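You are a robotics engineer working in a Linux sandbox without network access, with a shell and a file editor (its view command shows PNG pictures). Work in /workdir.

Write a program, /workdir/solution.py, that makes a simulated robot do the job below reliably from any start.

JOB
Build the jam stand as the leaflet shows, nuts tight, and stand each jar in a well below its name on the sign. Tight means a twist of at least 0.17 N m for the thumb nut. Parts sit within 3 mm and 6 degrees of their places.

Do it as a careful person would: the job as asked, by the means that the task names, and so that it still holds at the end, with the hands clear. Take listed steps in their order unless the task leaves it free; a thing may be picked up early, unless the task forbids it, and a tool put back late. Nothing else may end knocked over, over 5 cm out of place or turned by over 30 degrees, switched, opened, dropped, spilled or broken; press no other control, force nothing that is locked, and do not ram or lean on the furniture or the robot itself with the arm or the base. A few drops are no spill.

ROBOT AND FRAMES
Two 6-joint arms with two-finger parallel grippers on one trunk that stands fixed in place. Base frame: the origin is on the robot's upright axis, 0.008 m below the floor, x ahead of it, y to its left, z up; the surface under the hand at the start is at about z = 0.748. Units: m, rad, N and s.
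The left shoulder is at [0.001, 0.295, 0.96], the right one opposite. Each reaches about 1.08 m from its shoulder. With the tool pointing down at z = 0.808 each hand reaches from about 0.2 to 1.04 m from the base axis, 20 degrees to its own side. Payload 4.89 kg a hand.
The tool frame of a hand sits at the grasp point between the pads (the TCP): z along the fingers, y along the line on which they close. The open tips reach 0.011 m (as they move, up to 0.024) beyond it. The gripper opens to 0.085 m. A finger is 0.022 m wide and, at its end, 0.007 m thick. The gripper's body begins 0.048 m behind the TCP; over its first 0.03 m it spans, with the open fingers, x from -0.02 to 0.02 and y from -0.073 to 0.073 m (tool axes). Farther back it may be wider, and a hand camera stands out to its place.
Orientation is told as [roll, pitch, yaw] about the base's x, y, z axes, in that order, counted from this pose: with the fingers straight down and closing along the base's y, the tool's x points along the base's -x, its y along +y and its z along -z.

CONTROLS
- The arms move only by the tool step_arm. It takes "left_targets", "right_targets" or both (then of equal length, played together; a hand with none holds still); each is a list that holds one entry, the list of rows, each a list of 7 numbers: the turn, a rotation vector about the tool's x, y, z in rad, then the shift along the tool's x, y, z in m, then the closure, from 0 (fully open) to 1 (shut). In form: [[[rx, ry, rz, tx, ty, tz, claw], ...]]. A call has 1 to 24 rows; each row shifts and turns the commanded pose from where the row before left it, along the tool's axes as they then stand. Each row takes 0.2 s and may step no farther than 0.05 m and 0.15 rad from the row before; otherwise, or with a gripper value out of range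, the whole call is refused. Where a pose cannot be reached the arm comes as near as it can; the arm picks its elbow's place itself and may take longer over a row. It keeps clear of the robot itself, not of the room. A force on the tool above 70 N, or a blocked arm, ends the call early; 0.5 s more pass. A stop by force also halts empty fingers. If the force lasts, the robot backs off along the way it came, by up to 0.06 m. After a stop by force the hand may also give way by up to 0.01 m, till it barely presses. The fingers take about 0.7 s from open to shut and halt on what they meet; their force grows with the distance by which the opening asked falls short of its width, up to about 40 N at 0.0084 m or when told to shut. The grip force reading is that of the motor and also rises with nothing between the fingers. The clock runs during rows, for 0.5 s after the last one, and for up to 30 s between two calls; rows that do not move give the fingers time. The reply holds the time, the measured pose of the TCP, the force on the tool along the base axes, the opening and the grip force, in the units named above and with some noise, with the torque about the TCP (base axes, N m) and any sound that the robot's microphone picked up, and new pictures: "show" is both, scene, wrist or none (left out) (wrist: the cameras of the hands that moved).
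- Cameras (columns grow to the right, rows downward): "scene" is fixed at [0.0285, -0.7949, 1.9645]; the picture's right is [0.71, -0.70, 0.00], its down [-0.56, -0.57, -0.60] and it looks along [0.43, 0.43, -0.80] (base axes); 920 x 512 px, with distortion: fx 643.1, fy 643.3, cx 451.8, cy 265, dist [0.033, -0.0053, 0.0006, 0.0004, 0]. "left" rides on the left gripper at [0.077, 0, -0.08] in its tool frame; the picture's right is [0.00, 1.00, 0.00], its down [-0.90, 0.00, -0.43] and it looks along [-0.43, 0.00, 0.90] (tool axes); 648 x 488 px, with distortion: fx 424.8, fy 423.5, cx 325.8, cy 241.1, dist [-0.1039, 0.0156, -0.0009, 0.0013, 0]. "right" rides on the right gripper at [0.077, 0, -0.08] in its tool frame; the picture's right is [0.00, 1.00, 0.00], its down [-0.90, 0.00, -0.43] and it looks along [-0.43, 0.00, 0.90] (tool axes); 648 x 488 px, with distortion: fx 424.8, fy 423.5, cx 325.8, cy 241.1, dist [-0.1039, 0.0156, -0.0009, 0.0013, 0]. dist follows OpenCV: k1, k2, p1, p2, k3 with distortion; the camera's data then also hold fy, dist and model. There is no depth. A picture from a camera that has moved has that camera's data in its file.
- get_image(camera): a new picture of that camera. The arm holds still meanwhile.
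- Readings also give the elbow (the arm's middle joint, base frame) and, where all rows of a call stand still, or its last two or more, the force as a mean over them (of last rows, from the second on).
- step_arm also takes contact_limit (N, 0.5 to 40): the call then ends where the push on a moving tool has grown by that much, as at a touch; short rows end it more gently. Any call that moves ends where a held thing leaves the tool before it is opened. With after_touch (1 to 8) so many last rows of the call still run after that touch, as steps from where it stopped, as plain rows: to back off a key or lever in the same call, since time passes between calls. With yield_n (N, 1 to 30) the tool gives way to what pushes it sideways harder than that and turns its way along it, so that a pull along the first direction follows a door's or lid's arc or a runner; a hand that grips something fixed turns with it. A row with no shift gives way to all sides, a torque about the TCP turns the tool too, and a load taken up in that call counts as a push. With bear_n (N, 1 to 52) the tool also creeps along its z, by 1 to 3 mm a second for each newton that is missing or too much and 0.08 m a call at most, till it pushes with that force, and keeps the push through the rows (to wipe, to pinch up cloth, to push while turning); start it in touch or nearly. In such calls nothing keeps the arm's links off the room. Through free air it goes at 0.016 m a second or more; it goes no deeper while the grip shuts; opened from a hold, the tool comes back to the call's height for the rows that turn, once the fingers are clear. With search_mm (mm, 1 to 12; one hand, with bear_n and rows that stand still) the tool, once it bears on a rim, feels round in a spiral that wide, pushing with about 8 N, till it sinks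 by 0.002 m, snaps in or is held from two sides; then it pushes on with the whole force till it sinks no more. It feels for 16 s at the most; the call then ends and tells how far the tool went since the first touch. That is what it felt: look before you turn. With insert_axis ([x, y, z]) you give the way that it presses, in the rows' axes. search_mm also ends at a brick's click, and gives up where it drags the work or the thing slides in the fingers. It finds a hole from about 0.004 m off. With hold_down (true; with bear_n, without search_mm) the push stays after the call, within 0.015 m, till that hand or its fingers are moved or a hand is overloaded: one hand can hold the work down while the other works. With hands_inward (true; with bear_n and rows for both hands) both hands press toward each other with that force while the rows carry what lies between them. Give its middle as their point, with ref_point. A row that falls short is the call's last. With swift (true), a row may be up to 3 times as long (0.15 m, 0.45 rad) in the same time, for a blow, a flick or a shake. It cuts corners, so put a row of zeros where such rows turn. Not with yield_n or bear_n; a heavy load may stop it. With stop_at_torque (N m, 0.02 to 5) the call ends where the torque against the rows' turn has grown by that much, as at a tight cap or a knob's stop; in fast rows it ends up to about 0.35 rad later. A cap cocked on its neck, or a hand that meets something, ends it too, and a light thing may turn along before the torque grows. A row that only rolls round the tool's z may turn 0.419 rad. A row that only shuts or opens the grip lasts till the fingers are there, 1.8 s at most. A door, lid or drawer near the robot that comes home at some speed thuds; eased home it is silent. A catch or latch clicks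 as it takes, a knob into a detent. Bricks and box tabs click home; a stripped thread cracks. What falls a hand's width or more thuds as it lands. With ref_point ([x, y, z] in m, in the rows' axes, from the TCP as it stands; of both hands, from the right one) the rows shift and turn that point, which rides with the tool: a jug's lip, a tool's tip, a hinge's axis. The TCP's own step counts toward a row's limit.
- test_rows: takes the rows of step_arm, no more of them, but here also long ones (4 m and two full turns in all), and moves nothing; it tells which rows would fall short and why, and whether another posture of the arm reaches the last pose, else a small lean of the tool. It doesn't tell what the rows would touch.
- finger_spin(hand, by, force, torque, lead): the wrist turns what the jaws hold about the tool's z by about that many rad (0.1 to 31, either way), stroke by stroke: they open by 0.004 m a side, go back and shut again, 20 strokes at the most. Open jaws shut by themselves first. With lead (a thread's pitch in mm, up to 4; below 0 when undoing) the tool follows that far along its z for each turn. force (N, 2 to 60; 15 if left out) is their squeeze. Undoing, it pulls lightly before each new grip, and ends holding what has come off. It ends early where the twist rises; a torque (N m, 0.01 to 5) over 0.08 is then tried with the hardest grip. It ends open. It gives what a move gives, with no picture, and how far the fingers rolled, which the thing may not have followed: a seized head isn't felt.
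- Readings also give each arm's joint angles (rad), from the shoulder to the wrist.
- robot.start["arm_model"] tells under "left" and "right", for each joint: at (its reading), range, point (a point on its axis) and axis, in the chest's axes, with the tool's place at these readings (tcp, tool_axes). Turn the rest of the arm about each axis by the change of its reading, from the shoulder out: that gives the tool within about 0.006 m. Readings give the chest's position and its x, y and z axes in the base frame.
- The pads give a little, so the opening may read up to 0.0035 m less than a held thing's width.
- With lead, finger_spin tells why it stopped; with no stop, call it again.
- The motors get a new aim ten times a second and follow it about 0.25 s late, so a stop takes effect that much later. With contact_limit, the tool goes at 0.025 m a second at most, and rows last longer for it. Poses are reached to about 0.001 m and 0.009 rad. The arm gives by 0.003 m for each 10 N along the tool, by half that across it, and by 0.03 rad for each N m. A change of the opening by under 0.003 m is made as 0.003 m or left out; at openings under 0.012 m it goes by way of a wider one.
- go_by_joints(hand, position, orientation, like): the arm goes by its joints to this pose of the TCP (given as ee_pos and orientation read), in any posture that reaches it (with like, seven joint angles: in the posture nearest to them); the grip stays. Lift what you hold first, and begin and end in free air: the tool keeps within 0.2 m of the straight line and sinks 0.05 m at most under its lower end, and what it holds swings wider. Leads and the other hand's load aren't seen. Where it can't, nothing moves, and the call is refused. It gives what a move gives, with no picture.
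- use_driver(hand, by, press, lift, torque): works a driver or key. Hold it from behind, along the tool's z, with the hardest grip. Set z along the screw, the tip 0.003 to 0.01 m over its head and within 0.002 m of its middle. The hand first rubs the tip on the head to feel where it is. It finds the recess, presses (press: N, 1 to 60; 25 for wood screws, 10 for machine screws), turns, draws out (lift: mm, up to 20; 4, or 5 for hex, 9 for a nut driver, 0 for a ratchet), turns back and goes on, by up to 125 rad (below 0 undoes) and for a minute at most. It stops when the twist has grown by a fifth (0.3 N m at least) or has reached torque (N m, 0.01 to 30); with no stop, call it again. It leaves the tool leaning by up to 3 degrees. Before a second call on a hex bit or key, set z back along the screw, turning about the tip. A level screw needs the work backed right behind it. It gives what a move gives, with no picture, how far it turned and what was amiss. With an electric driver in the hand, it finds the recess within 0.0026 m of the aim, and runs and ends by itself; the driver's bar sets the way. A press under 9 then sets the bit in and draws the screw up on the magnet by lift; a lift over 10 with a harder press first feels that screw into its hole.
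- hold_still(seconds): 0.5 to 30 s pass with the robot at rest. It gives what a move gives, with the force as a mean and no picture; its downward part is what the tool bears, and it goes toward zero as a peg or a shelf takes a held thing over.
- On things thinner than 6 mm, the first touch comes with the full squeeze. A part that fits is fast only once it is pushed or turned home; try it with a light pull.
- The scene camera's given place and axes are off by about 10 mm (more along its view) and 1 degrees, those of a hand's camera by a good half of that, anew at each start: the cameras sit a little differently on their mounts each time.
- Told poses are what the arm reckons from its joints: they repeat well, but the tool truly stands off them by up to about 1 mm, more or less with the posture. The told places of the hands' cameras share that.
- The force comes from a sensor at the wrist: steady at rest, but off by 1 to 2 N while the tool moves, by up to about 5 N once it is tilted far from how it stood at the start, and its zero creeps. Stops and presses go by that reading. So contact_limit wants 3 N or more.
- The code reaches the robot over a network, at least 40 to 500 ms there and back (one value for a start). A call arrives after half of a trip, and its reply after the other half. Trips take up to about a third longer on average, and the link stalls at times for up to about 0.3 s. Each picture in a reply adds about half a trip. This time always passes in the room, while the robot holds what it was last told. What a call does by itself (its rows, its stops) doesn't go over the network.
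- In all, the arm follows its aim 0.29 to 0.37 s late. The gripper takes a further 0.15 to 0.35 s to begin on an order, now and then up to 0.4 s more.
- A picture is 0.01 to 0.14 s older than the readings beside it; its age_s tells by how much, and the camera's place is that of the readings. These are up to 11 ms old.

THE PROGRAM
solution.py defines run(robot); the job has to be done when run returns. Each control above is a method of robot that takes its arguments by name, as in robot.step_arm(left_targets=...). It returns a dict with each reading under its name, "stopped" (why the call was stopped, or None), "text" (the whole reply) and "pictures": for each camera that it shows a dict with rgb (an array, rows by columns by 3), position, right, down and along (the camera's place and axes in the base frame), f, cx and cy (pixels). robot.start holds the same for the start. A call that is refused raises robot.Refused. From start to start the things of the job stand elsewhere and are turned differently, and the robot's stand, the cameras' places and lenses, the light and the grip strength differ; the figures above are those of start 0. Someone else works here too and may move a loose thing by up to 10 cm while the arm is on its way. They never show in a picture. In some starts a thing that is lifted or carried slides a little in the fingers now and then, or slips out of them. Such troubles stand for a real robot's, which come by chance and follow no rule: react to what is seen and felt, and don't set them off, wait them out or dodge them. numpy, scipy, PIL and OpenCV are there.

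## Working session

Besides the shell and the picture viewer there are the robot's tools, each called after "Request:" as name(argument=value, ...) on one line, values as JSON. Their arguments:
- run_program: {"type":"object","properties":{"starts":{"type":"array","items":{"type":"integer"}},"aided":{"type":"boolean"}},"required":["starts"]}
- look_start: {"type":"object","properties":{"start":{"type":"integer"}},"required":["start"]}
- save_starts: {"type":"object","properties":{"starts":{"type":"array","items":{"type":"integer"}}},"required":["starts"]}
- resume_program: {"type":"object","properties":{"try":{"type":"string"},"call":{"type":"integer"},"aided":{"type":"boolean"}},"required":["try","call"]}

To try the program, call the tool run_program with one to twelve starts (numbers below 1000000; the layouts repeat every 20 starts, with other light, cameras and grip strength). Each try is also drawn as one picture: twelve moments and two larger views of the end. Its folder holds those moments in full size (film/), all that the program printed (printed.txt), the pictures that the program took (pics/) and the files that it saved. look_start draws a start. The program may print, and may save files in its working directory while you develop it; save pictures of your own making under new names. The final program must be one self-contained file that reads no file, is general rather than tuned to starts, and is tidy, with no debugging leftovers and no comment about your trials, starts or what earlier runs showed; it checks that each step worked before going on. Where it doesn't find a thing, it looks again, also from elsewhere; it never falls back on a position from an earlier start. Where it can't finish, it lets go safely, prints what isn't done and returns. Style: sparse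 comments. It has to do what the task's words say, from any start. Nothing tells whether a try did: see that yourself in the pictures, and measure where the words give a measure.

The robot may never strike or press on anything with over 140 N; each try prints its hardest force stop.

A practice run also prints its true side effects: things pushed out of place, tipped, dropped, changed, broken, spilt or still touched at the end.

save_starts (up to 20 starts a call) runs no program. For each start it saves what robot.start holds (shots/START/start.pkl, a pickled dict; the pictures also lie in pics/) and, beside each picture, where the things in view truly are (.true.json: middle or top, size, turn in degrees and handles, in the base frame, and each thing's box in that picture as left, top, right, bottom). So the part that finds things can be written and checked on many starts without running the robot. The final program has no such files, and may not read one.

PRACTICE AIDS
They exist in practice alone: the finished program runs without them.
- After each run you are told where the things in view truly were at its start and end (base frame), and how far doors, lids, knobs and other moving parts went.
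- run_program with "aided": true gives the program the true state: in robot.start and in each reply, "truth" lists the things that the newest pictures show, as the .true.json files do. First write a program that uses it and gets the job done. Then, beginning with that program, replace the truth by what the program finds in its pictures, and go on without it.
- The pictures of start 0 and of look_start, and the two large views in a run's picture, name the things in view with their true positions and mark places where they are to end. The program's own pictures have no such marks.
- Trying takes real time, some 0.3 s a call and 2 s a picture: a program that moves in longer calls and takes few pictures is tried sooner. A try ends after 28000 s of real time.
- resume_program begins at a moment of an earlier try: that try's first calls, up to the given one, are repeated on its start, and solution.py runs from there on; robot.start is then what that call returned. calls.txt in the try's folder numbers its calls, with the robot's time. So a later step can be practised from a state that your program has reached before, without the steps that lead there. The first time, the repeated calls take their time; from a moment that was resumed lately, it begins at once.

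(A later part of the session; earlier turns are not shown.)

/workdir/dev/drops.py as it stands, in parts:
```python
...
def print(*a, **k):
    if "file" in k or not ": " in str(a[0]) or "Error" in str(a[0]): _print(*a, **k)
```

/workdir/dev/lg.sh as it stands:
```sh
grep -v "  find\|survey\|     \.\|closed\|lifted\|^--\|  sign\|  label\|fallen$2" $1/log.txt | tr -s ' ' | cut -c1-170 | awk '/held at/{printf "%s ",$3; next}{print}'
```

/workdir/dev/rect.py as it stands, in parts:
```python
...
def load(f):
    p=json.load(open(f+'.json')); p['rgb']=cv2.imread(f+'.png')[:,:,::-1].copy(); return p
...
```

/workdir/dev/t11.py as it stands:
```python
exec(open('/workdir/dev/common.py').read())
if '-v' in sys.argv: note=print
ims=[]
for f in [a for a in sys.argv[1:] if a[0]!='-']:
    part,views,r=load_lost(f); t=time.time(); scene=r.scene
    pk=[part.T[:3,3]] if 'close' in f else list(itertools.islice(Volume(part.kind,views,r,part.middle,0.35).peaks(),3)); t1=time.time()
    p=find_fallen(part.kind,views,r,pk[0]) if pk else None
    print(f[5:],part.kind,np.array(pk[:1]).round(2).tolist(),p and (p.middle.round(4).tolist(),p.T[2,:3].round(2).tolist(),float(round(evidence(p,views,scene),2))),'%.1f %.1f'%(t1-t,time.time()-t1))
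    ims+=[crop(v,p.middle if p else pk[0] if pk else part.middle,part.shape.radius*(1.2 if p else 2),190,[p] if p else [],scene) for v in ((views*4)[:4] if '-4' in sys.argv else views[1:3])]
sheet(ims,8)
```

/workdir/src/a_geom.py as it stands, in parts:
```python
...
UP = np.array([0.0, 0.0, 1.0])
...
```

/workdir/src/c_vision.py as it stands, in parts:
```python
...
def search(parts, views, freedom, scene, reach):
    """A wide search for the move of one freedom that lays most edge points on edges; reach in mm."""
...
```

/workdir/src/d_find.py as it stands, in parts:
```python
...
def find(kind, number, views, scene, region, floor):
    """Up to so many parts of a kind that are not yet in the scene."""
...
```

```bash
cd /workdir; cat > dev/dl.py <<'E'
# condensed log: drops and what followed
import sys,re
for run in sys.argv[1:]:
    out=[]; last=None
    for l in open(run+'/log.txt'):
        l=' '.join(l.split()); w=l.split()
        if l.startswith('--') and not re.search(r'\d call',l): 
            if len(out)>1 and not any(o[0] in 'D!G' for o in out[mark:]): del out[mark:]
            mark=len(out); out.append('\n'+''.join(x[:3] for x in w[1:-4])+'@'+w[-3])
        elif l.startswith('DROP'): out.append('D%s/%s'%(w[2],w[3]))
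        elif l.startswith('=='): out.append('(%s %s%s%s)'%(w[1][:3],w[2][0],round(float(w[4])),'R'*('relay' in l)+'H'*('handover' in l)))
        elif l.startswith('found'):
            v=[float(x) for x in re.findall(r'-?\d+\.?\d*',l)]; out.append('F%d[%.2f %.2f %.3f up%.1f ev%.1f]'%(v[0],v[1],v[2],v[3],v[6],v[7]))
        elif l.startswith('!!'):
            m=l[l.find(' the ')+5:] if ' the ' in l else 'unseen'
            if 'slipped' in m and out[-1][0]=='D': continue
            out.append('!'+m[:42])
        elif l.startswith('GIVEN'): out.append('GIVEN UP')
        elif l.startswith('Traceback'): out.append('!CRASH')
    if len(out)>1 and not any(o[0] in 'D!G' for o in out[mark:]): del out[mark:]
    print('###',run,' '.join(o for i,o in enumerate(out) if o not in out[max(0,i-1):i]))
E
python dev/dl.py runs/021_*
```

```text
### runs/021_start41 
lowlefnut@227 (nut r10) D6/25 F256[0.68 0.06 0.745 up1.0 ev0.9] (nut r10) D14/20 F285[0.72 -0.11 0.745 up1.0 ev1.0] (nut r13) D0/17 F313[0.76 -0.02 0.749 up0.0 ev0.9] (nut r66R) D4/22 GIVEN UP 
lowrignut@323 (nut l35R) D6/22 F353[0.78 0.21 0.750 up-0.0 ev1.0] (nut l56R) (nut r10) 
uppblajar@596 (bla r1) D6/25 F626[0.66 -0.34 0.760 up1.0 ev1.0] (bla r1) D12/24 F654[0.74 -0.40 0.758 up-0.0 ev0.8] (bla r32R) D9/49 F682[0.62 -0.36 0.760 up1.0 ev0.9] (bla r1) 
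uppgoojar@713 (goo r3) D10/41 !right arm was stopped on its way D19/30 F745[0.75 -0.25 0.830 up0.9 ev1.0] (goo r4) 
uppaprjar@775 (apr r3) D31/46 F805[0.67 -0.51 0.760 up1.0 ev1.0] (apr r3) 
uppstrjar@835 (str r3) D51/56 F867[0.80 -0.10 0.826 up0.2 ev0.8] (str r36R) D6/32 F896[0.63 0.01 0.761 up1.0 ev0.9] (str r3) D12/32 F925[0.68 0.01 0.758 up0.0 ev0.8] (str l6) !strawberry is not in its place 
lowblajar@967 (bla r1) D17/29 F995[0.65 -0.30 0.760 up1.0 ev1.0] (bla r1) D12/18 F1023[0.62 -0.25 0.760 up1.0 ev0.9] (bla r1) D7/19 F1051[0.67 -0.26 0.760 up1.0 ev0.9] (bla r1) 
lowaprjar@1139 (apr r2) D10/47 !right arm was stopped on its way D9/45 !right arm was stopped on its way
### runs/021_start47 F85[0.45 -0.31 0.767 up1.0 ev1.0] F122[0.47 0.03 0.752 up1.0 ev0.7] 
rai@204 (rai l18) !rail does not go into its place 
upplefnut@524 (nut l10) D11/37 F553[0.76 0.28 0.752 up1.0 ev1.0] (nut l10) D11/28 F581[0.77 0.16 0.756 up-0.0 ev1.0] (nut l43R) D8/22 F609[0.68 0.16 0.756 up0.0 ev1.0] (nut l42R) (nut r74R) !nut is not where it was F646[0.56 0.18 0.756 up0.0 ev1.0] (nut r64R) D26/27 GIVEN UP 
upprignut@658 (nut r10) D4/58 F688[0.56 0.17 0.752 up1.0 ev0.8] (nut r19) !nut is not where it was F712[0.54 0.29 0.756 up0.0 ev0.9] (nut l56R) D7/26 F742[0.56 0.31 0.752 up1.0 ev0.8] (nut r10) 
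sig@777 (sig r1) !sign does not go into its place 
uppblajar@1010 (bla r2) D22/35 F1047[0.53 -0.29 0.765 up-0.0 ev0.8] (bla r6) 
uppstrjar@1078 (str l3) D28/50 F1109[0.62 -0.08 0.773 up0.5 ev0.9] (str l8) D6/27 F1138[0.56 -0.03 0.765 up0.0 ev0.8] (str l36R) (str l6) 
lowgoojar@1181 (goo r1) D30/35 F1211[0.61 -0.10 0.765 up0.0 ev0.7] (goo l33R) (goo r6)
### runs/021_start52 
lowlefnut@226 (nut l10) D0/23 F255[0.59 0.32 0.753 up1.0 ev1.0] (nut l10) 
upplefnut@366 (nut l10) D31/33 F396[0.84 0.33 0.757 up0.0 ev1.0] (nut l53R) D20/22 F424[0.62 0.30 0.753 up-1.0 ev1.0] (nut l52R) (nut r56R) (nut l10) 
upprignut@485 (goo r39R) (nut l39R) !nut slipped out of the fingers F525[0.75 0.47 0.753 up1.0 ev1.0] (nut l39R) D4/48 F553[0.74 0.41 0.753 up1.0 ev1.0] (nut l39R) D19/41 F581[0.74 0.37 0.752 up1.0 ev1.0] (nut l39R) D35/41 GIVEN UP 
uppblajar@680 (bla r3) D6/35 F709[0.82 -0.28 0.768 up1.0 ev0.9] (bla r3) 
lowstrjar@870 (str r1) D47/50 F902[0.78 0.17 0.835 up-0.3 ev0.8] (str l45R) (str r4) !strawberry is not in its place 
lowaprjar@959 (apr r2) D43/47 F990[0.76 0.10 0.840 up1.0 ev1.0] (apr l3) D8/9
### runs/021_start53 
upprignut@371 (nut l10) D22/59 F400[0.55 0.18 0.743 up1.0 ev1.0] (nut r10) D24/37 F431[0.64 -0.12 0.809 up1.0 ev0.9] !nut cannot be grasped where it lies F448[0.64 -0.12 0.809 up1.0 ev0.9] !nut cannot be grasped where it lies F465[0.64 -0.12 0.809 up1.0 ev0.8] !nut cannot be grasped where it lies F482[0.64 -0.12 0.809 up1.0 ev0.9] !nut cannot be grasped where it lies GIVEN UP 
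uppaprjar@530 (apr l1) !apricot was not between the fingers F557[0.53 -0.20 0.759 up1.0 ev1.0] (apr l1) 
uppgoojar@590 (goo r3) D31/38 F620[0.65 -0.04 0.825 up0.3 ev0.9] (goo r44R) (goo l3) 
uppstrjar@663 (str l3) D43/50 F694[0.64 0.06 0.824 up0.2 ev0.9] (str r9) D19/28 F723[0.70 0.08 0.881 up1.0 ev0.9] (str l3) 
lowaprjar@785 (apr r1) D13/49 !right arm was stopped on its way 
lowgoojar@818 (goo r2) D33/55 !right arm was stopped on its way D10/26 F850[0.54 -0.15 0.759 up1.0 ev1.0] (goo l2) D13/21 F880[0.55 -0.08 0.763 up0.4 ev0.8] (goo l14) 
lowstrjar@910 (str r2) D25/52 !right arm was stopped on its way D12/38 F942[0.53 -0.12 0.759 up1.0 ev1.0] (str r2) D27/30 
lowblajar@964 (bla r2) !blackberry does not go into its place GIVEN UP
### runs/021_start57 
lowlefnut@226 (nut l10) !nut slipped out of the fingers F254[0.65 0.36 0.757 up1.0 ev0.9] (nut l10) D13/19 F282[0.66 0.27 0.761 up0.0 ev1.0] (nut l10) D0/24 F310[0.65 0.47 0.757 up1.0 ev1.0] (nut l10) D23/24 GIVEN UP 
lowrignut@319 (nut l10) D43/50 F348[0.64 0.07 0.825 up-0.0 ev0.9] (nut l10) D4/48 F376[0.60 0.49 0.757 up1.0 ev0.9] (nut l10) D37/45 F405[0.63 0.04 0.829 up1.0 ev0.9] (nut r18) D5/11 GIVEN UP 
uppshe@415 (she r10) !shelf is not where it was F437[0.54 0.31 0.755 up1.0 ev1.0] (she r1) 
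upplefnut@484 !unseen GIVEN UP 
upprignut@484 !unseen GIVEN UP 
uppgoojar@535 (goo l1) D2/31 F564[0.44 0.02 0.772 up1.0 ev1.0] (goo l1) 
uppaprjar@594 (apr l3) D38/41 
uppstrjar@616 (str l3) D30/59 !left arm was stopped on its way 
lowaprjar@713 (apr r2) D33/50 F743[0.55 0.00 0.787 up1.0 ev1.0] (apr r2) D5/24 !right arm was stopped on its way D14/18 F774[0.48 0.19 0.770 up0.0 ev0.8] (apr l3) D5/24 F802[0.49 0.17 0.770 up-0.0 ev0.6] (apr l7) !apricot is not where it was F824[0.49 0.17 0.770 up-0.0 ev0.8] (apr l7) !apricot is not where it was F845[0.49 0.17 0.770 up-0.0 ev0.7] (apr l3) 
lowgoojar@876 (goo r3) D19/53 !right arm was stopped on its way !gooseberry slipped out of the fingers F906[0.58 -0.11 0.773 up1.0 ev1.0] (goo l3) !gooseberry does not go into its place !gooseberry is not in its place 
lowblajar@1114 (bla r2) !blackberry does not go into its place !right arm was stopped on its way GIVEN UP
### runs/021_start58 
lowrignut@262 (nut l10) D5/42 F292[0.64 0.34 0.744 up1.0 ev0.8] (nut l10) D19/36 F320[0.70 0.11 0.743 up-1.0 ev0.8] (nut l10) 
upplefnut@398 (nut l10) D1/35 F427[0.66 0.50 0.744 up1.0 ev0.7] (nut l10) 
upprignut@459 (sig r54R) (nut r53R) D11/22 F503[0.68 -0.04 0.744 up1.0 ev0.9] (nut r10) 
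uppaprjar@696 (apr r4) D30/48 F726[0.62 -0.11 0.756 up0.0 ev0.7] (apr l7) !apricot is not where it was F750[0.62 -0.11 0.757 up-0.0 ev0.8] (apr r14) !apricot or something beside it was in the  F773[0.62 -0.11 0.757 up-0.0 ev0.8] (apr r12) !apricot or something beside it was in the  F796[0.62 -0.11 0.757 up-0.0 ev0.8] (apr r11) !apricot or something beside it was in the  F819[0.62 -0.11 0.757 up-0.0 ev0.8] (apr r14) !apricot or something beside it was in the  GIVEN UP 
uppgoojar@824 (goo r6) D26/43 F853[0.64 -0.22 0.756 up-0.0 ev0.6] (goo r34R) (goo l8) 
lowblajar@932 (bla r4) D14/36 !right arm was stopped on its way D2/22 F964[0.83 -0.13 0.782 up1.0 ev1.0] (bla r1) 
lowstrjar@995 (str r2) D6/50 !right arm was stopped on its way D26/52 F1027[0.65 0.01 0.759 up1.0 ev0.8] (str r2) D21/24 
lowgoojar@1049 (goo r2) D30/44 F1079[0.72 -0.26 0.757 up0.0 ev0.8] (goo r12)
### runs/021_start59 
lowlefnut@251 (nut l10) D3/23 F280[0.51 0.15 0.752 up1.0 ev1.0] (nut l10) 
lowrignut@309 (nut l10) D34/50 F339[0.60 -0.04 0.754 up0.8 ev1.0] (nut l10) D31/45 F367[0.64 0.22 0.752 up1.0 ev0.9] (nut r10) D16/36 F399[0.60 -0.05 0.751 up1.0 ev1.0] (nut l10) D27/50 GIVEN UP 
upplefnut@456 (nut l10) !nut is not where it was F478[0.59 0.03 0.752 up1.0 ev0.9] (nut l10) D15/23 F508[0.59 -0.02 0.752 up1.0 ev0.9] (nut l58R) D3/24 F541[0.61 0.05 0.756 up-0.0 ev0.9] (nut l46R) (nut l54R) (nut l10) 
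upprignut@595 !unseen GIVEN UP 
uppblajar@651 (bla r1) D12/29 F680[0.56 -0.28 0.764 up-0.0 ev0.8] (bla r32R) D29/39 !right arm was stopped on its way D9/10 F712[0.58 0.18 0.765 up0.0 ev0.8] (bla l6) D13/44 F740[0.67 0.11 0.765 up0.0 ev0.8] (bla l6) D22/34 GIVEN UP 
uppgoojar@749 (goo r1) D8/39 F779[0.75 -0.35 0.764 up-0.0 ev0.7] (goo r37R) D30/68 F808[0.55 -0.25 0.764 up0.0 ev0.8] (goo l18) 
uppstrjar@841 (str r1) D4/44 !right arm was stopped on its way D21/36 F876[0.62 0.11 0.765 up-0.0 ev0.7] (str l32R) !strawberry is not where it was F898[0.62 0.10 0.765 up0.0 ev0.8] (str r6) 
lowblajar@962 (bla r2) D43/44 
lowstrjar@985 (str r1) D41/44 F1014[0.69 0.01 0.834 up-0.3 ev0.7] (str l34R) D9/25 F1042[0.57 0.06 0.764 up-0.0 ev0.7] (str l6) 
lowgoojar@1076 (goo r2) D7/54 !right arm was stopped on its way !left arm was stopped on its way GIVEN UP 
lowaprjar@1164 !left arm was stopped on its way GIVEN UP
### runs/021_start60 
rai@154 !unseen
```

```bash
cd /workdir && grep -a "find rail" runs/021_start60/log.txt | head -8; grep -a "find apricot\|find nut" runs/021_start47/log.txt | head -12; echo; grep -a "stopped" runs/021_start59/trace.txt | grep -av "contact_limit\|finger_spin" | tail -3 | cut -c1-400; tail -3 runs/021_start59/trace.txt | cut -c1-400; echo;  grep -a "stopped" runs/021_start57/trace.txt | grep -av "contact_limit\|finger_spin" | tail -4 | cut -c1-400; sh dev/lg.sh runs/021_start47 '\|  stand\|  spin\|  placed' | grep -A8 "== rail\|== sign" | cut -c1-330
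```

```text
  find rail [ 0.42 -0.46  0.76] 0.41
  find rail [ 0.42 -0.42  0.76] 0.4
  find rail [ 0.43 -0.25  0.76] 0.45
  find rail [ 0.42 -0.35  0.76] 0.45
  find rail [ 0.42 -0.31  0.76] 0.46
  find rail [0.44 0.22 0.76] 0.37
  find rail [ 0.42 -0.5   0.76] 0.41
  find rail [0.45 0.41 0.76] 0.47
  find apricot [ 0.66 -0.31  0.77] 0.96
  find apricot [0.75 0.17 0.76] 0.22
  find nut [0.57 0.36 0.75] 0.98
  find nut [0.75 0.42 0.75] 0.98
  find nut [0.51 0.36 0.75] 0.9

348 step_arm left 783.5 {'left_targets': 24} [0.6389, 0.1849, 0.8101] [0.003, -0.002, -0.258] [0.0, 0.3, 0.2] [-0.05, 0.0, 0.01] 0.0 stopped in row 15 (left hand): the held thing left the tool; the commanded pose is now the measured one
1196 step_arm right 2949.0 {'right_targets': 11} [0.5655, 0.1594, 0.8744] [0.0, -0.262, -0.006] [-0.2, -1.4, -1.0] [0.19, -0.06, 0.07] 0.0504 
1197 step_arm right 2954.5 {'right_targets': 24} [0.4469, -0.6004, 1.1003] [0.004, -0.005, 0.002] [0.7, -0.8, -1.5] [0.14, 0.11, 0.0] 0.0504 
1198 step_arm right 2955.7 {'right_targets': 2} [0.4468, -0.6006, 1.1004] [0.002, -0.005, 0.002] [0.4, -1.3, -1.1] [0.2, 0.08, 0.0] 0.0504 

887 step_arm right 2157.6 {'right_targets': 24} [0.5692, -0.0838, 0.8387] [-0.014, 0.082, 1.468] [-0.8, -0.6, 0.9] [0.11, -0.12, -0.01] 0.0008 stopped in row 15 (right hand): the held thing left the tool; the commanded pose is now the measured one
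1447 step_arm right 3521.0 {'right_targets': 21} [0.6975, 0.0916, 0.9329] [0.0, -0.016, -0.04] [-3.4, -1.4, 6.9] [-0.05, -0.02, -0.02] 0.0428 stops so far: 1, the hardest at 100 N | stopped in row 20 (right hand): the force on the tool passed its limit at 100 N (the readings are from after the stop); the commanded pose is now the measured one
1448 step_arm right 3525.4 {'right_targets': 18} [0.6993, 0.0906, 0.9331] [0.0, -0.025, -0.052] [-3.5, -1.0, 5.6] [-0.18, 0.07, -0.09] 0.0428 stops so far: 2, the hardest at 100 N | stopped in row 18 (right hand): the force on the tool passed its limit at 86 N (the readings are from after the stop); the commanded pose is now the measured one
1449 step_arm right 3529.8 {'right_targets': 18} [0.6997, 0.0911, 0.933] [0.0, -0.031, -0.045] [-4.1, -1.4, 5.5] [-0.12, 0.04, -0.09] 0.0428 stops so far: 3, the hardest at 100 N | stopped in row 18 (right hand): the force on the tool passed its limit at 84 N (the readings are from after the stop); the commanded pose is now the measured one
== rail left cost 18.1 tilt 16 [ 3.69 0. 43.48] t 387.1
pick rail left evidence 0.94 [ 0.57 -2.02 -0. ]
 gauge 3 slid [-2.13 -0.09 2.16] [-0.19 -0.01 -0.01] ev [0.81] 0.81
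14.8 15.4 15.4 15.1 12.0 12.5 12.1  gauge 3 slid [ 0.32 -0.03 -0.55] [-0.17 -0.18 -0.08] ev [0.93] 0.83
28.7 17.1 17.0 16.9 16.8 16.8 16.8 16.6 16.8 16.3 16.4  gauge 3 slid [0.11 0.34 0.25] [-0.09 -0.84 -0.04] ev [0.94] 0.83
17.5 17.3 17.4 11.1 11.3 11.5 11.6 10.9 11.3 11.0 10.2 10.2 10.1 !! rail the rail does not go into its place
 gauge 3 slid [-0.24 0.16 0.2 ] [ 0.18 0.46 -0.07] ev [0.95] 0.87
== shelf left cost 0.5 tilt 0 [ 0. 0. 21.11] t 733.9
pick shelf left evidence 1.00 [ 0.17 -0.36 0.42]
--
7.8 6.1 == sign right cost 0.9 tilt 0 [ 0. 0. 73.39] t 1771.3
pick sign right evidence 0.92 [-0.22 -1.67 0.03]
 gauge 3 slid [ 1.83 0.14 -0.22] [-0.11 0.22 -0.08] ev [0.96] 0.93
23.9 8.3 8.1 8.5 8.3 8.1 8.1 7.9  gauge 3 slid [-0.9 -0.28 0.38] [-0.01 0.22 -0.01] ev [0.97] 0.94
18.5 18.4 9.2 8.9 8.8 8.9 8.1 7.9 7.7 8.0 8.1 7.6  gauge 3 slid [ 0. -0.19 0.45] [-0.04 0.25 0.04] ev [0.96] 0.95
30.0 30.3 14.9 12.8 9.0 9.1 9.0 9.0 8.9 9.0 8.6 8.4 8.9 8.6 !! sign the sign does not go into its place
 gauge 3 slid [-0.21 0.54 -0.78] [0.2 0.26 0.02] ev [0.91] 0.92
8.9 8.9 8.6 8.4 == apricot right cost 1.2 tilt -8 [-1.53 0. 37.28] t 2103.3
pick apricot right evidence 0.98 [ 0.69 -0.14 -0.19]
```

```bash
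cd /workdir && grep -a -n "left" runs/021_start59/trace.txt | awk -F: '$1>800' | grep -a "short\|reach\|limit of\|robot" | head -4 | cut -c1-500; grep -a "^109[0-9] \|^108[4-9]" runs/021_start59/trace.txt | cut -c1-130; tail -32 runs/021_start57/log.txt | grep -av "^right\|^chest\|^     \." | cut -c1-200; grep -a "^144[4-6] " runs/021_start57/trace.txt | cut -c1-230; python - <<'E'
import cv2,glob,numpy as np
ims=[]
for r in ('60','47'):
    fs=sorted(glob.glob(f'/workdir/runs/021_start{r}/pics/0[0-9][0-9]_*.png'))[3:]
    ims.append(np.hstack([cv2.resize(cv2.imread(f),None,fx=.6,fy=.6,interpolation=cv2.INTER_AREA)[::-1,::-1] for f in (fs[0],fs[4],fs[6],fs[10])]))
cv2.imwrite('/tmp/m.png',np.vstack(ims))
E
```

```text
888:1146 step_arm left 2784.1 {'left_targets': 9} [0.4815, -0.021, 1.1679] [-0.005, -0.639, -0.454] [-0.3, -0.1, 0.9] [0.03, 0.0, 0.07] 0.0852 left hand out of reach, approached as far as the arm can: row 2 (row 2: the arm would meet the other arm; short by 0.019 m and 0.0 rad)
893:1152 step_arm left 2803.6 {'left_targets': 9} [0.4822, -0.0216, 1.1712] [0.002, -0.642, -0.455] [-0.1, 0.6, 1.0] [-0.02, 0.04, 0.0] 0.0852 left hand out of reach, approached as far as the arm can: row 2 (row 2: the arm would meet the other arm; short by 0.022 m and 0.0 rad)
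898:1158 step_arm left 2823.2 {'left_targets': 9} [0.4822, -0.0217, 1.1697] [-0.004, -0.641, -0.454] [-0.2, -0.2, 1.1] [0.06, 0.02, 0.07] 0.0852 left hand out of reach, approached as far as the arm can: row 2 (row 2: the arm would meet the other arm; short by 0.021 m and 0.0 rad)
903:1164 step_arm left 2842.8 {'left_targets': 9} [0.4819, -0.0221, 1.1704] [0.0, -0.642, -0.452] [-0.8, -0.5, 0.7] [0.09, -0.07, 0.12] 0.0852 left hand out of reach, approached as far as the arm can: row 2 (row 2: the arm would meet the other arm; short by 0.021 m and 0.0 rad)
1084 step_arm right 2633.1 {'right_targets': 7, 'contact_limit': 15} [0.5114, -0.4711, 0.7952] [-0.002, -0.282, -0.52] [0.7, -0.8,
1085 step_arm right 2636.4 {'right_targets': 9} [0.5097, -0.3527, 0.7942] [0.0, -0.262, -0.728] [0.2, -0.7, 0.0] [0.11, 0.04, 0.03
1086 step_arm right 2638.3 {'right_targets': 3} [0.5096, -0.3527, 0.7944] [-0.002, -0.262, -0.726] [0.2, -0.3, -0.3] [0.07, 0.05, 
1087 step_arm right 2643.9 {'right_targets': 24} [0.56, -0.0997, 0.8777] [-0.005, -0.269, -1.173] [0.4, -1.0, -1.1] [0.15, 0.05, 0
1088 step_arm right 2649.0 {'right_targets': 21} [0.6432, -0.0906, 0.9014] [0.005, -0.286, -1.34] [-1.3, 4.9, 41.9] [-0.07, 0.61, 
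1089 step_arm right 2654.2 {'right_targets': 18} [0.6436, -0.0955, 0.8816] [-0.007, -0.286, -1.34] [-2.5, 4.3, 40.3] [-0.02, 0.89,
1090 step_arm left 2660.0 {'left_targets': 21} [0.6921, 0.091, 1.0161] [0.003, -0.548, -1.817] [-0.3, 0.2, 1.0] [0.02, -0.06, 0.03
1091 step_arm left 2661.7 {'left_targets': 2} [0.6926, 0.091, 1.0161] [0.004, -0.548, -1.818] [-0.4, -0.2, 0.4] [0.04, -0.07, 0.04
1093 step_arm left 2665.5 {'left_targets': 14} [0.5082, 0.0216, 0.9841] [-0.002, -0.641, -0.712] [0.3, 0.0, 1.0] [0.06, 0.07, 0.02
1096 step_arm right 2668.1 {'right_targets': 2} [0.6439, -0.0999, 0.8819] [0.002, -0.236, -1.339] [0.0, 6.2, 19.1] [0.13, 0.48, -0
1097 step_arm right 2669.8 {'right_targets': 5} [0.6443, -0.0997, 0.8818] [0.002, -0.237, -1.339] [0.3, 5.4, 22.6] [0.09, 0.5, -0.
1098 step_arm right 2671.5 {'right_targets': 5} [0.6441, -0.0987, 0.8818] [0.005, -0.241, -1.339] [2.1, 4.9, 24.3] [-0.03, 0.45, -
1099 step_arm right 2673.3 {'right_targets': 5} [0.6436, -0.0985, 0.8816] [0.005, -0.242, -1.339] [3.3, 5.2, 28.2] [-0.07, 0.57, -
  gauge 3 slid [-0.  0. -0.] [ 0. -0. -0.] ev [0. 0. 0. 0. 0. 0. 0.] 0.00
  stand [-0.94 -7.33] 0.5
  stand [ 50.43 -11.12] 0.9
  gauge 3 slid [-0.  0.  0.] [ 0. -0. -0.] ev [0. 0. 0. 0. 0. 0. 0.] 0.00
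ip_force: 43.4
stops so far: 1, the hardest at 100 N
stopped in row 20 (right hand): the force on the tool passed its limit at 100 N (the readings are from after the stop); the commanded pose is now the measured one
!! lower blackberry jar the right arm was stopped on its way
p_force: 44.2
stops so far: 2, the hardest at 100 N
stopped in row 18 (right hand): the force on the tool passed its limit at 86 N (the readings are from after the stop); the commanded pose is now the measured one
!! lower blackberry jar the right arm was stopped on its way
: 43.2
stops so far: 3, the hardest at 100 N
stopped in row 18 (right hand): the force on the tool passed its limit at 84 N (the readings are from after the stop); the commanded pose is now the measured one
!! lower blackberry jar the right arm was stopped on its way
GIVEN UP lower blackberry jar
1446 step_arm left 3516.1 {'left_targets': 18} [0.4502, 0.5996, 1.1015] [0.007, 0.0, -0.002] [-2.7, -0.3, 0.7] [0.05, -0.43, -0.02] 0.0853 
```

View /tmp/m.png

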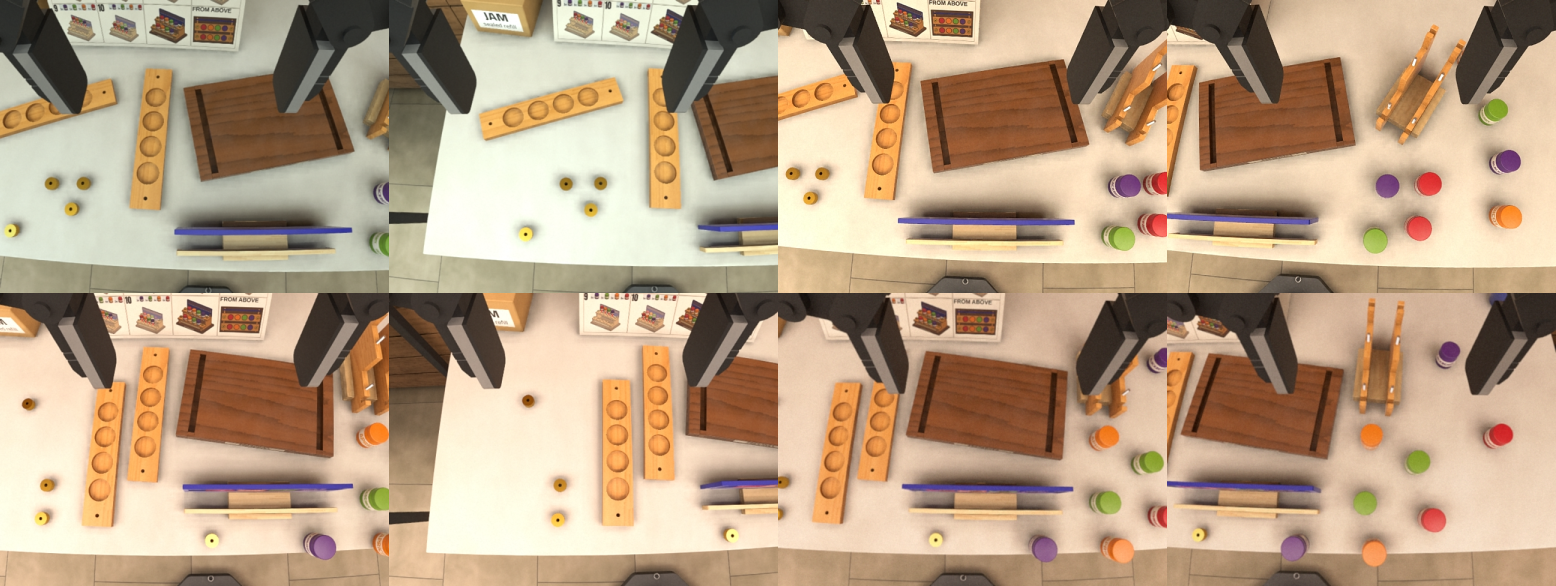

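```bash
cd /workdir && sh dev/lg.sh runs/021_start57 '\|^right\|^chest\|^left' | tail -42 | head -32 | cut -c1-200; ls runs/021_start57/v1[0-4]*; python - <<'E'
import cv2,glob,numpy as np
fs=sorted(glob.glob('/workdir/runs/021_start57/v1[0-4]*'))
ims=[cv2.imread(f) for f in fs]; ims=[i for i in ims if i.shape[1]==648*3]
cv2.imwrite('/tmp/m.png',cv2.resize(np.vstack([ims[-5],ims[-1]]),None,fx=.75,fy=.75,interpolation=cv2.INTER_AREA))
E
```

```text
15.5 15.5 15.5 15.5 15.5 15.4 15.3 15.3  stand [ 0.35 -0.06] 0.8036
 gauge 3 slid [-0.55 -0.08 0.16] [ 0.07 1.04 -0.04] ev [0.81] 0.85
15.8 15.6 15.6 15.7 15.7 15.7 15.7 15.7 15.9 15.9 15.7 15.7 15.9 15.7 15.7 15.6 15.5 15.6 15.6  stand [0.44 0.32] 0.8196
 gauge 3 slid [-0.06 -0.04 0.11] [ 0.08 0.28 -0.04] ev [0.66 0.67 0.71 0.72 0.57 0.41 0.43] 0.85
16.1 16.1 15.9 15.9 15.8 15.9 15.9 15.7 15.8 15.8 15.7 15.7 15.8 15.7 15.7 15.9 15.9 16.0 15.9 15.6 15.9 15.7 15.8 15.8 15.5 15.9 15.9 15.6 15.6 15.6 15.9 15.6 15.7 15.7 15.7 !! lower blackberry jar t
 stand [0.99 0.73] 0.8302
 gauge 3 slid [-0.75 0.01 0.48] [ 0.12 1.45 -0.06] ev [0.71 0.73 0.73 0.75 0.57 0.57 0.56] 0.89
16.4 16.4 16.4 16.4 16.3 16.3 16.3 16.3  stand [ 0.59 -0.11] 0.828
 gauge 3 slid [ 0.46 0.18 -0.37] [ 0.01 -0.42 -0.02] ev [0.73 0.73 0.72 0.76 0.48 0.47 0.4 ] 0.74
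15.8 15.9 15.9 15.8 16.0 15.9 15.7 15.7 15.6 15.7 15.7 15.7 15.8 15.6 15.7 15.8 15.8 15.7 15.8  stand [0.84 0.06] 0.7978
 gauge 3 slid [-0.08 -0.07 0.01] [ 0.07 0.2 -0.02] ev [0.78 0.81] 0.64
15.8 15.8 15.6 15.5 15.6 15.5 15.6 15.7 15.8 15.8 15.5 15.8 15.6 15.7 15.6 15.7 15.5 15.4 15.6 15.5 15.6 15.6 15.8 15.7 15.8 15.6 15.7 15.4 15.5 15.5 15.6 15.7 15.7 15.5 15.6 !! lower blackberry jar t
 stand [ 0.77 -1.03] 0.7368
 gauge 3 slid [-0.03 0.01 -0.11] [ 0.15 0.17 -0.02] ev [0.72 0.72 0.74 0.72 0.46 0.4 0.44] 0.56
15.6 15.6 15.6 15.6 15.6 15.6 15.6 15.6  stand [ 0.38 -2.53] 0.6559
 stand [0.24 2.41] 0.4437
 stand [-39. 7.57] 0.19
 stand [ -6.82 -41.95] 0.3188
 gauge 3 slid [0.35 0.32 0.08] [ 0.13 -0.15 -0. ] ev [0.79 0.79 0.82] 0.49
.359, 1.3772]
!! lower blackberry jar the right arm was stopped on its way
 stand [2.76 3. ] 0.3299
 stand [-5.9 -4.61] 0.2182
 stand [-54.8 13.52] 0.7043
 stand [ 36.23 -97.17] 0.3565
 gauge 3 slid [-0. 0. -0.] [ 0. -0. -0.] ev [0. 0. 0. 0. 0. 0. 0.] 0.00
 stand [-0.94 -7.33] 0.5
 stand [ 50.43 -11.12] 0.9
 gauge 3 slid [-0. 0. 0.] [ 0. -0. -0.] ev [0. 0. 0. 0. 0. 0. 0.] 0.00
ip_force: 43.4
stops so far: 1, the hardest at 100 N
stopped in row 20 (right hand): the force on the tool passed its limit at 100 N (the readings are from after the stop); the commanded pose is now the measured one
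runs/021_start57/v1027_gooseberry.jpg
runs/021_start57/v1034_gooseberry.jpg
runs/021_start57/v1052_gooseberry.jpg
runs/021_start57/v1103_placed.jpg
runs/021_start57/v1114_placed.jpg
runs/021_start57/v1129_blackberry.jpg
runs/021_start57/v1147_blackberry.jpg
runs/021_start57/v1176_blackberry.jpg
runs/021_start57/v1223_blackberry.jpg
runs/021_start57/v1241_blackberry.jpg
runs/021_start57/v1270_blackberry.jpg
runs/021_start57/v1317_blackberry.jpg
runs/021_start57/v1335_blackberry.jpg
runs/021_start57/v1364_blackberry.jpg
runs/021_start57/v1411_blackberry.jpg
runs/021_start57/v1430_blackberry.jpg
runs/021_start57/v1438_blackberry.jpg
runs/021_start57/v1445_blackberry.jpg
```

View /tmp/m.png

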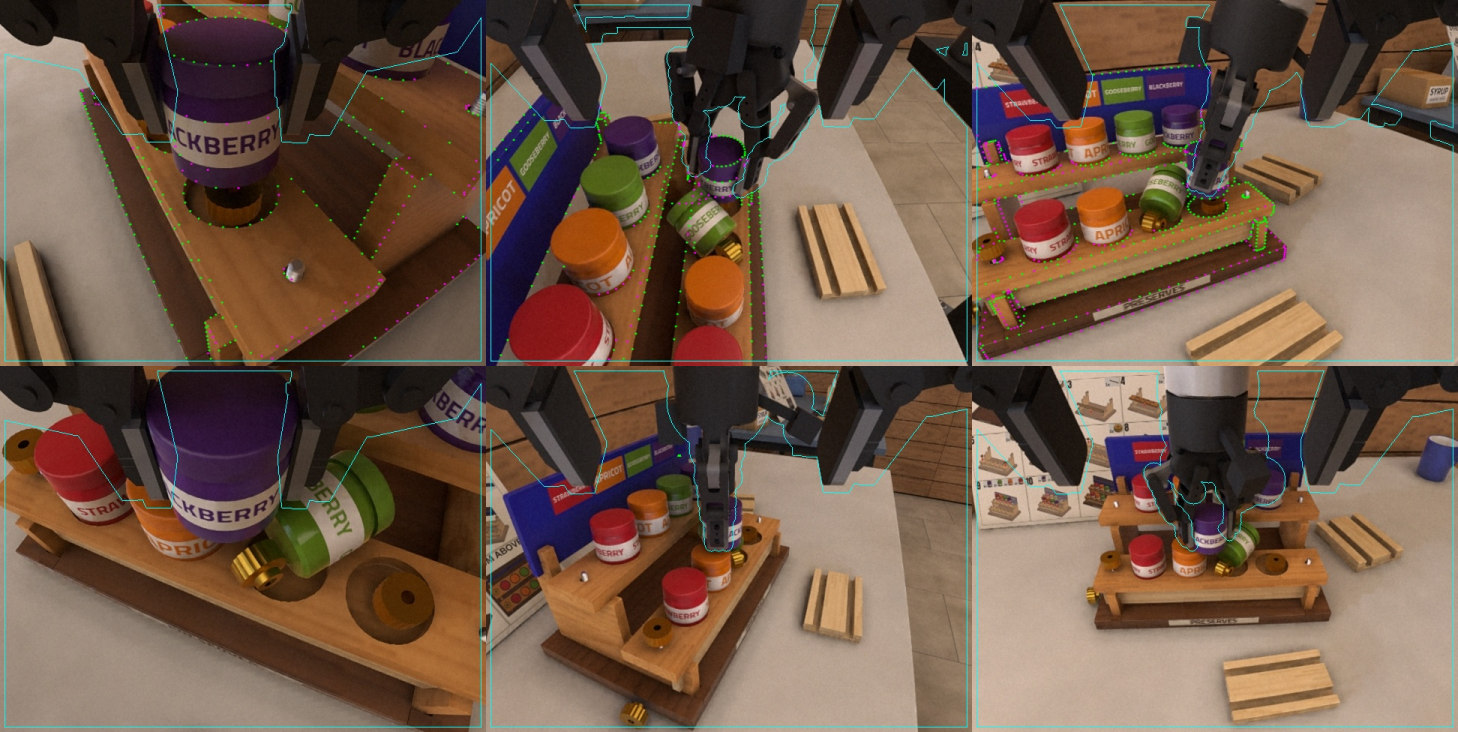

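```bash
cd /workdir && python - <<'E'
import pickle,glob,numpy as np
for r in ('021_start57','019_start3'):
    S=sorted((pickle.load(open(f,'rb')) for f in glob.glob(f'runs/{r}/state_*')),key=lambda s:s['calls'])
    print(r,['%.0e'%abs(np.linalg.det(s['stand']['plinth'][1][:3,:3])-1) for s in S[::3]+S[-1:]])
E
grep -ah "  placed" runs/019*/log.txt runs/021*/log.txt | awk '{print $(NF-1), $NF}' | sort -n | head -14 | tr '\n' '|'; echo; awk '/== rail/{f=1} /== shelf/{f=0} f' runs/021_start47/log.txt | grep -a -B1 "held at\|gauge" | grep -av "^--\|held at\|stand" | tr -s ' ' | cut -c1-110 | head -42
```

```text
021_start57 ['2e-16', '2e-14', '6e-14', '6e-14', '6e-14', '2e-13', '6e-13', '5e-12', '5e-11', '5e-11', '1e-10', '1e-06']
019_start3 ['7e-16', '2e-14', '5e-13', '1e-11', '4e-10', '1e-08', '9e-08']
0.22 0.00|0.26 0.14|0.31 0.00|0.33 0.22|0.33 0.22|0.38 0.00|0.41 0.41|0.46 0.00|0.48 0.19|0.51 0.16|0.52 0.31|0.54 0.54|0.57 0.26|0.67 0.67|
 gauge 3 slid [-2.13 -0.09 2.16] [-0.19 -0.01 -0.01] ev [0.81] 0.81
 . [-0.02 -0.11 14.82] [0.16 0.03 2.77] [-0.02 -0.35 0. ]
 . [ 0.52 -0.06 15.45] [-0.06 0.19 2.37] [-0.08 -0.35 -0.02]
 . [-1.04 0.38 15.36] [-0.05 0.09 1.87] [-0.01 -0.32 -0.01]
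 . [-0.23 0.21 15.15] [-0.41 -0.17 2.27] [-0.02 -0.39 -0.04]
 . [-0.07 -0.03 11.98] [0.33 0.25 1.27] [-0.02 0.22 0.01]
 . [-2.71 0.04 12.48] [ 1.43 -0.28 2.47] [0.05 0.24 0.02]
 . [-1.09 0.01 12.08] [ 0.49 -0.13 0.77] [ 0.04 0.2 -0.02]
 gauge 3 slid [ 0.32 -0.03 -0.55] [-0.17 -0.18 -0.08] ev [0.93] 0.83
 . [ 0.89 0.33 28.68] [ 0.32 -0.09 2.5 ] [ 0.01 -0.31 -0. ]
 . [ 0.87 0.97 17.11] [-0.73 0.15 2.7 ] [-0.05 -0.3 -0. ]
 . [ 1.72 1.3 17.01] [-1.21 0.59 2.9 ] [-0.1 -0.32 0.01]
 . [ 0.36 0.99 16.91] [-0.31 0.02 2. ] [-0.04 -0.3 -0.01]
 . [ 0.87 0.97 16.81] [-0.98 -0.19 2.4 ] [-0. -0.35 -0.01]
 . [ 1.98 0.39 16.82] [-1.26 -0.33 2. ] [ 0.05 -0.26 -0.01]
 . [-0.53 0.9 16.82] [0.06 0.28 1.4 ] [-0.01 -0.25 0.01]
 . [ 0.98 1. 16.62] [-0.44 0.2 2.1 ] [-0.02 -0.27 0.01]
 . [ 2.61 1.05 16.84] [-2.1 -0.16 2.8 ] [ 0.03 -0.17 -0.02]
 . [-1.1 1.26 16.31] [ 0.43 -0.17 1.4 ] [-0.03 -0.25 -0.06]
 . [ 0.88 0.97 16.42] [-0.24 -0.38 1.8 ] [ 0.06 -0.19 -0.01]
 gauge 3 slid [0.11 0.34 0.25] [-0.09 -0.84 -0.04] ev [0.94] 0.83
 . [ 1.03 0.6 17.51] [-0.08 -0.11 2.73] [ 0.03 -0.35 0. ]
 . [ 1.54 0.7 17.33] [-0.53 -0.49 2.73] [ 0.04 -0.29 -0.05]
 . [ 0.14 0.58 17.43] [ 0.43 -0.14 2.03] [ 0.03 -0.26 -0.03]
 . [ 0.08 0.6 11.1 ] [0.46 0.27 2.53] [-0.03 0.45 -0.01]
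 . [ 0.67 0.58 11.28] [0.18 0.13 2.03] [-0.01 0.37 -0.01]
 . [-0.38 0.82 11.48] [1.4 0.12 2.73] [ 0.03 0.34 -0.01]
 . [-0.36 0.61 11.56] [1. 0.06 1.83] [ 0.05 0.33 -0.02]
 . [ 1.43 0.45 10.9 ] [ 0.31 -0.05 2.13] [ 0.05 0.44 -0.04]
 . [-0.97 0.75 11.28] [ 2.12 -0.58 2.23] [0.07 0.4 0. ]
 . [-0.41 0.45 10.98] [ 0.67 -0.4 2.13] [ 0.12 0.38 -0.07]
 . [ 1.69 0.2 10.22] [0.3 0.05 2.73] [ 0.02 0.46 -0.03]
 . [-1.52 0.43 10.2 ] [ 2.04 -0.09 4.13] [-0.03 0.38 0.03]
 . [ 0.01 0.27 10.08] [1.58 0.25 2.63] [0. 0.33 0. ]
 gauge 3 slid [-0.24 0.16 0.2 ] [ 0.18 0.46 -0.07] ev [0.95] 0.87
```

```bash
cd /workdir && cat > dev/ins.py <<'E'
import sys,re
for run in sys.argv[2:]:
    out=[]; on=False; prev=None
    for l in open(run+'/log.txt'):
        if l.startswith('=='):
            on=l.split()[1] in sys.argv[1]
            if on: out.append('['+l.split()[1][:4])
        if not on: continue
        if l.startswith('  gauge'): out.append('|'); last=None
        if l.startswith('     .'): prev=[float(x) for x in re.findall(r'-?\d+\.?\d*(?:e[-+]\d+)?',l[7:])]
        if l.startswith('    held'):
            s='a' if prev[7]<0 else 'b'
            if last and last[0]==s and abs(last[1]-prev[2])<1.5: out[-1]+='.'
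            else: out.append('%s%.1f'%(s,prev[2])); last=(s,prev[2])
    print(run[5:],' '.join(out))
E
python dev/ins.py rail,sign runs/019* runs/020* runs/021*
```

```text
019_start1 [rail [rail | a15.4
019_start12 [rail | b24.4
019_start14 [rail | b11.0. [sign |
019_start3 [rail | a13.6. a12.1.. [sign |
019_start4 [rail | a16.3.. a14.7... | a17.8. a16.0 [sign | a30.4 b6.7
019_start5 [rail | b23.7. a19.2... [sign |
019_start6 [rail | b8.1. a6.9. [sign | b7.1
019_start7 [rail
020_start40 [rail [rail [rail | b8.1
020_start42 [rail | b11.4.. b9.7....... | b10.3.
020_start48 [rail | a18.3 a14.1.. a12.3. b3.3..
020_start49 [rail [rail [rail [rail [rail [rail
020_start50 [rail | a7.1...... | [sign | a18.3...... | b10.7
020_start51 [rail | b23.4. a15.6. [sign [sign
020_start55 [rail | a15.6.
020_start56 
021_start41 [rail | [sign | a18.7..
021_start47 [rail | a14.8... b12.0.. | a28.7 a17.1......... | a17.5.. b11.1......... | [sign | b23.9 b8.3...... | a18.5. b9.2........ b7.6 | a30.0. a14.9 b12.8 b9.0......... | b8.8...
021_start52 [rail | a18.8 [sign | a30.4. a15.5
021_start53 [rail | [sign | b7.5
021_start57 [rail | a15.7 [sign | b23.2 a16.5
021_start58 [rail | [sign [sign | a18.3 b11.0 b8.0...... | a16.2...... b9.0..
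021_start59 [rail | [sign | b10.8.....
021_start60 
```

```bash
cd /workdir && grep -a "^75[3-6] " runs/021_start58/trace.txt | cut -c1-200; grep -ah -B1 "not where it was" runs/021*/log.txt | grep pick | tr -s ' '; python dev/t11.py -4 runs/021_start58/close_750.pkl runs/021_start57/close_802.pkl; python - <<'E'
import cv2,glob,numpy as np
fs=sorted(glob.glob('/workdir/runs/021_start5[789]/v*_moved.jpg')); print([f[19:] for f in fs])
ims=[cv2.resize(cv2.imread(f),(380,286),interpolation=cv2.INTER_AREA) for f in fs]
cv2.imwrite('/tmp/m.png',np.vstack([cv2.imread('/tmp/m.png'),np.hstack(ims[1:5])]))
E
```

```text
754 step_arm right 1726.6 {'right_targets': 5} [0.6373, -0.1086, 0.8137] [0.159, 0.728, 0.569] [1.1, -0.8, -0.3] [0.09, 0.13, -0.14] 0.0511 
755 step_arm right 1729.5 {'right_targets': 16, 'contact_limit': 6} [0.6353, -0.1053, 0.7801] [0.157, 0.726, 0.569] [1.3, -0.9, -0.5] [0.06, 0.17, -0.16] 0.0511 stopped in row 11 (right hand): the for
756 step_arm right 1732.3 {'right_targets': 11} [0.6356, -0.1058, 0.8502] [0.159, 0.728, 0.569] [1.2, -0.8, -1.0] [0.05, 0.21, -0.17] 0.0511 
pick nut right evidence 1.00 [9.1 0.06 0.13]
pick nut right evidence 0.00 [0.41 0.18 0.12]
pick shelf right evidence 0.11 [ 4.79 -4.59 -0.08]
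pick apricot left evidence 0.42 [ 0.04 -1.42 0.15]
pick apricot left evidence 0.08 [ 0.83 1.32 -0.33]
pick apricot left evidence 0.30 [ 0.15 -2.07 0.01]
pick nut left evidence 0.00 [-2.83 3.55 0.04]
pick strawberry left evidence 0.48 [-1.19 0.63 -0.08]
021_start58/close_750.pkl apricot [[0.64, -0.1, 0.78]] ([0.6218, -0.1083, 0.757], [-0.51, -0.86, -0.0], 0.78) 0.0 4.5
021_start57/close_802.pkl apricot [[0.5, 0.18, 0.78]] ([0.4887, 0.1697, 0.7697], [0.94, 0.33, 0.0], 0.7) 0.0 4.7
['tart57/v0418_moved.jpg', 'tart57/v0806_moved.jpg', 'tart57/v0827_moved.jpg', 'tart58/v0731_moved.jpg', 'tart59/v0460_moved.jpg', 'tart59/v0879_moved.jpg']
```

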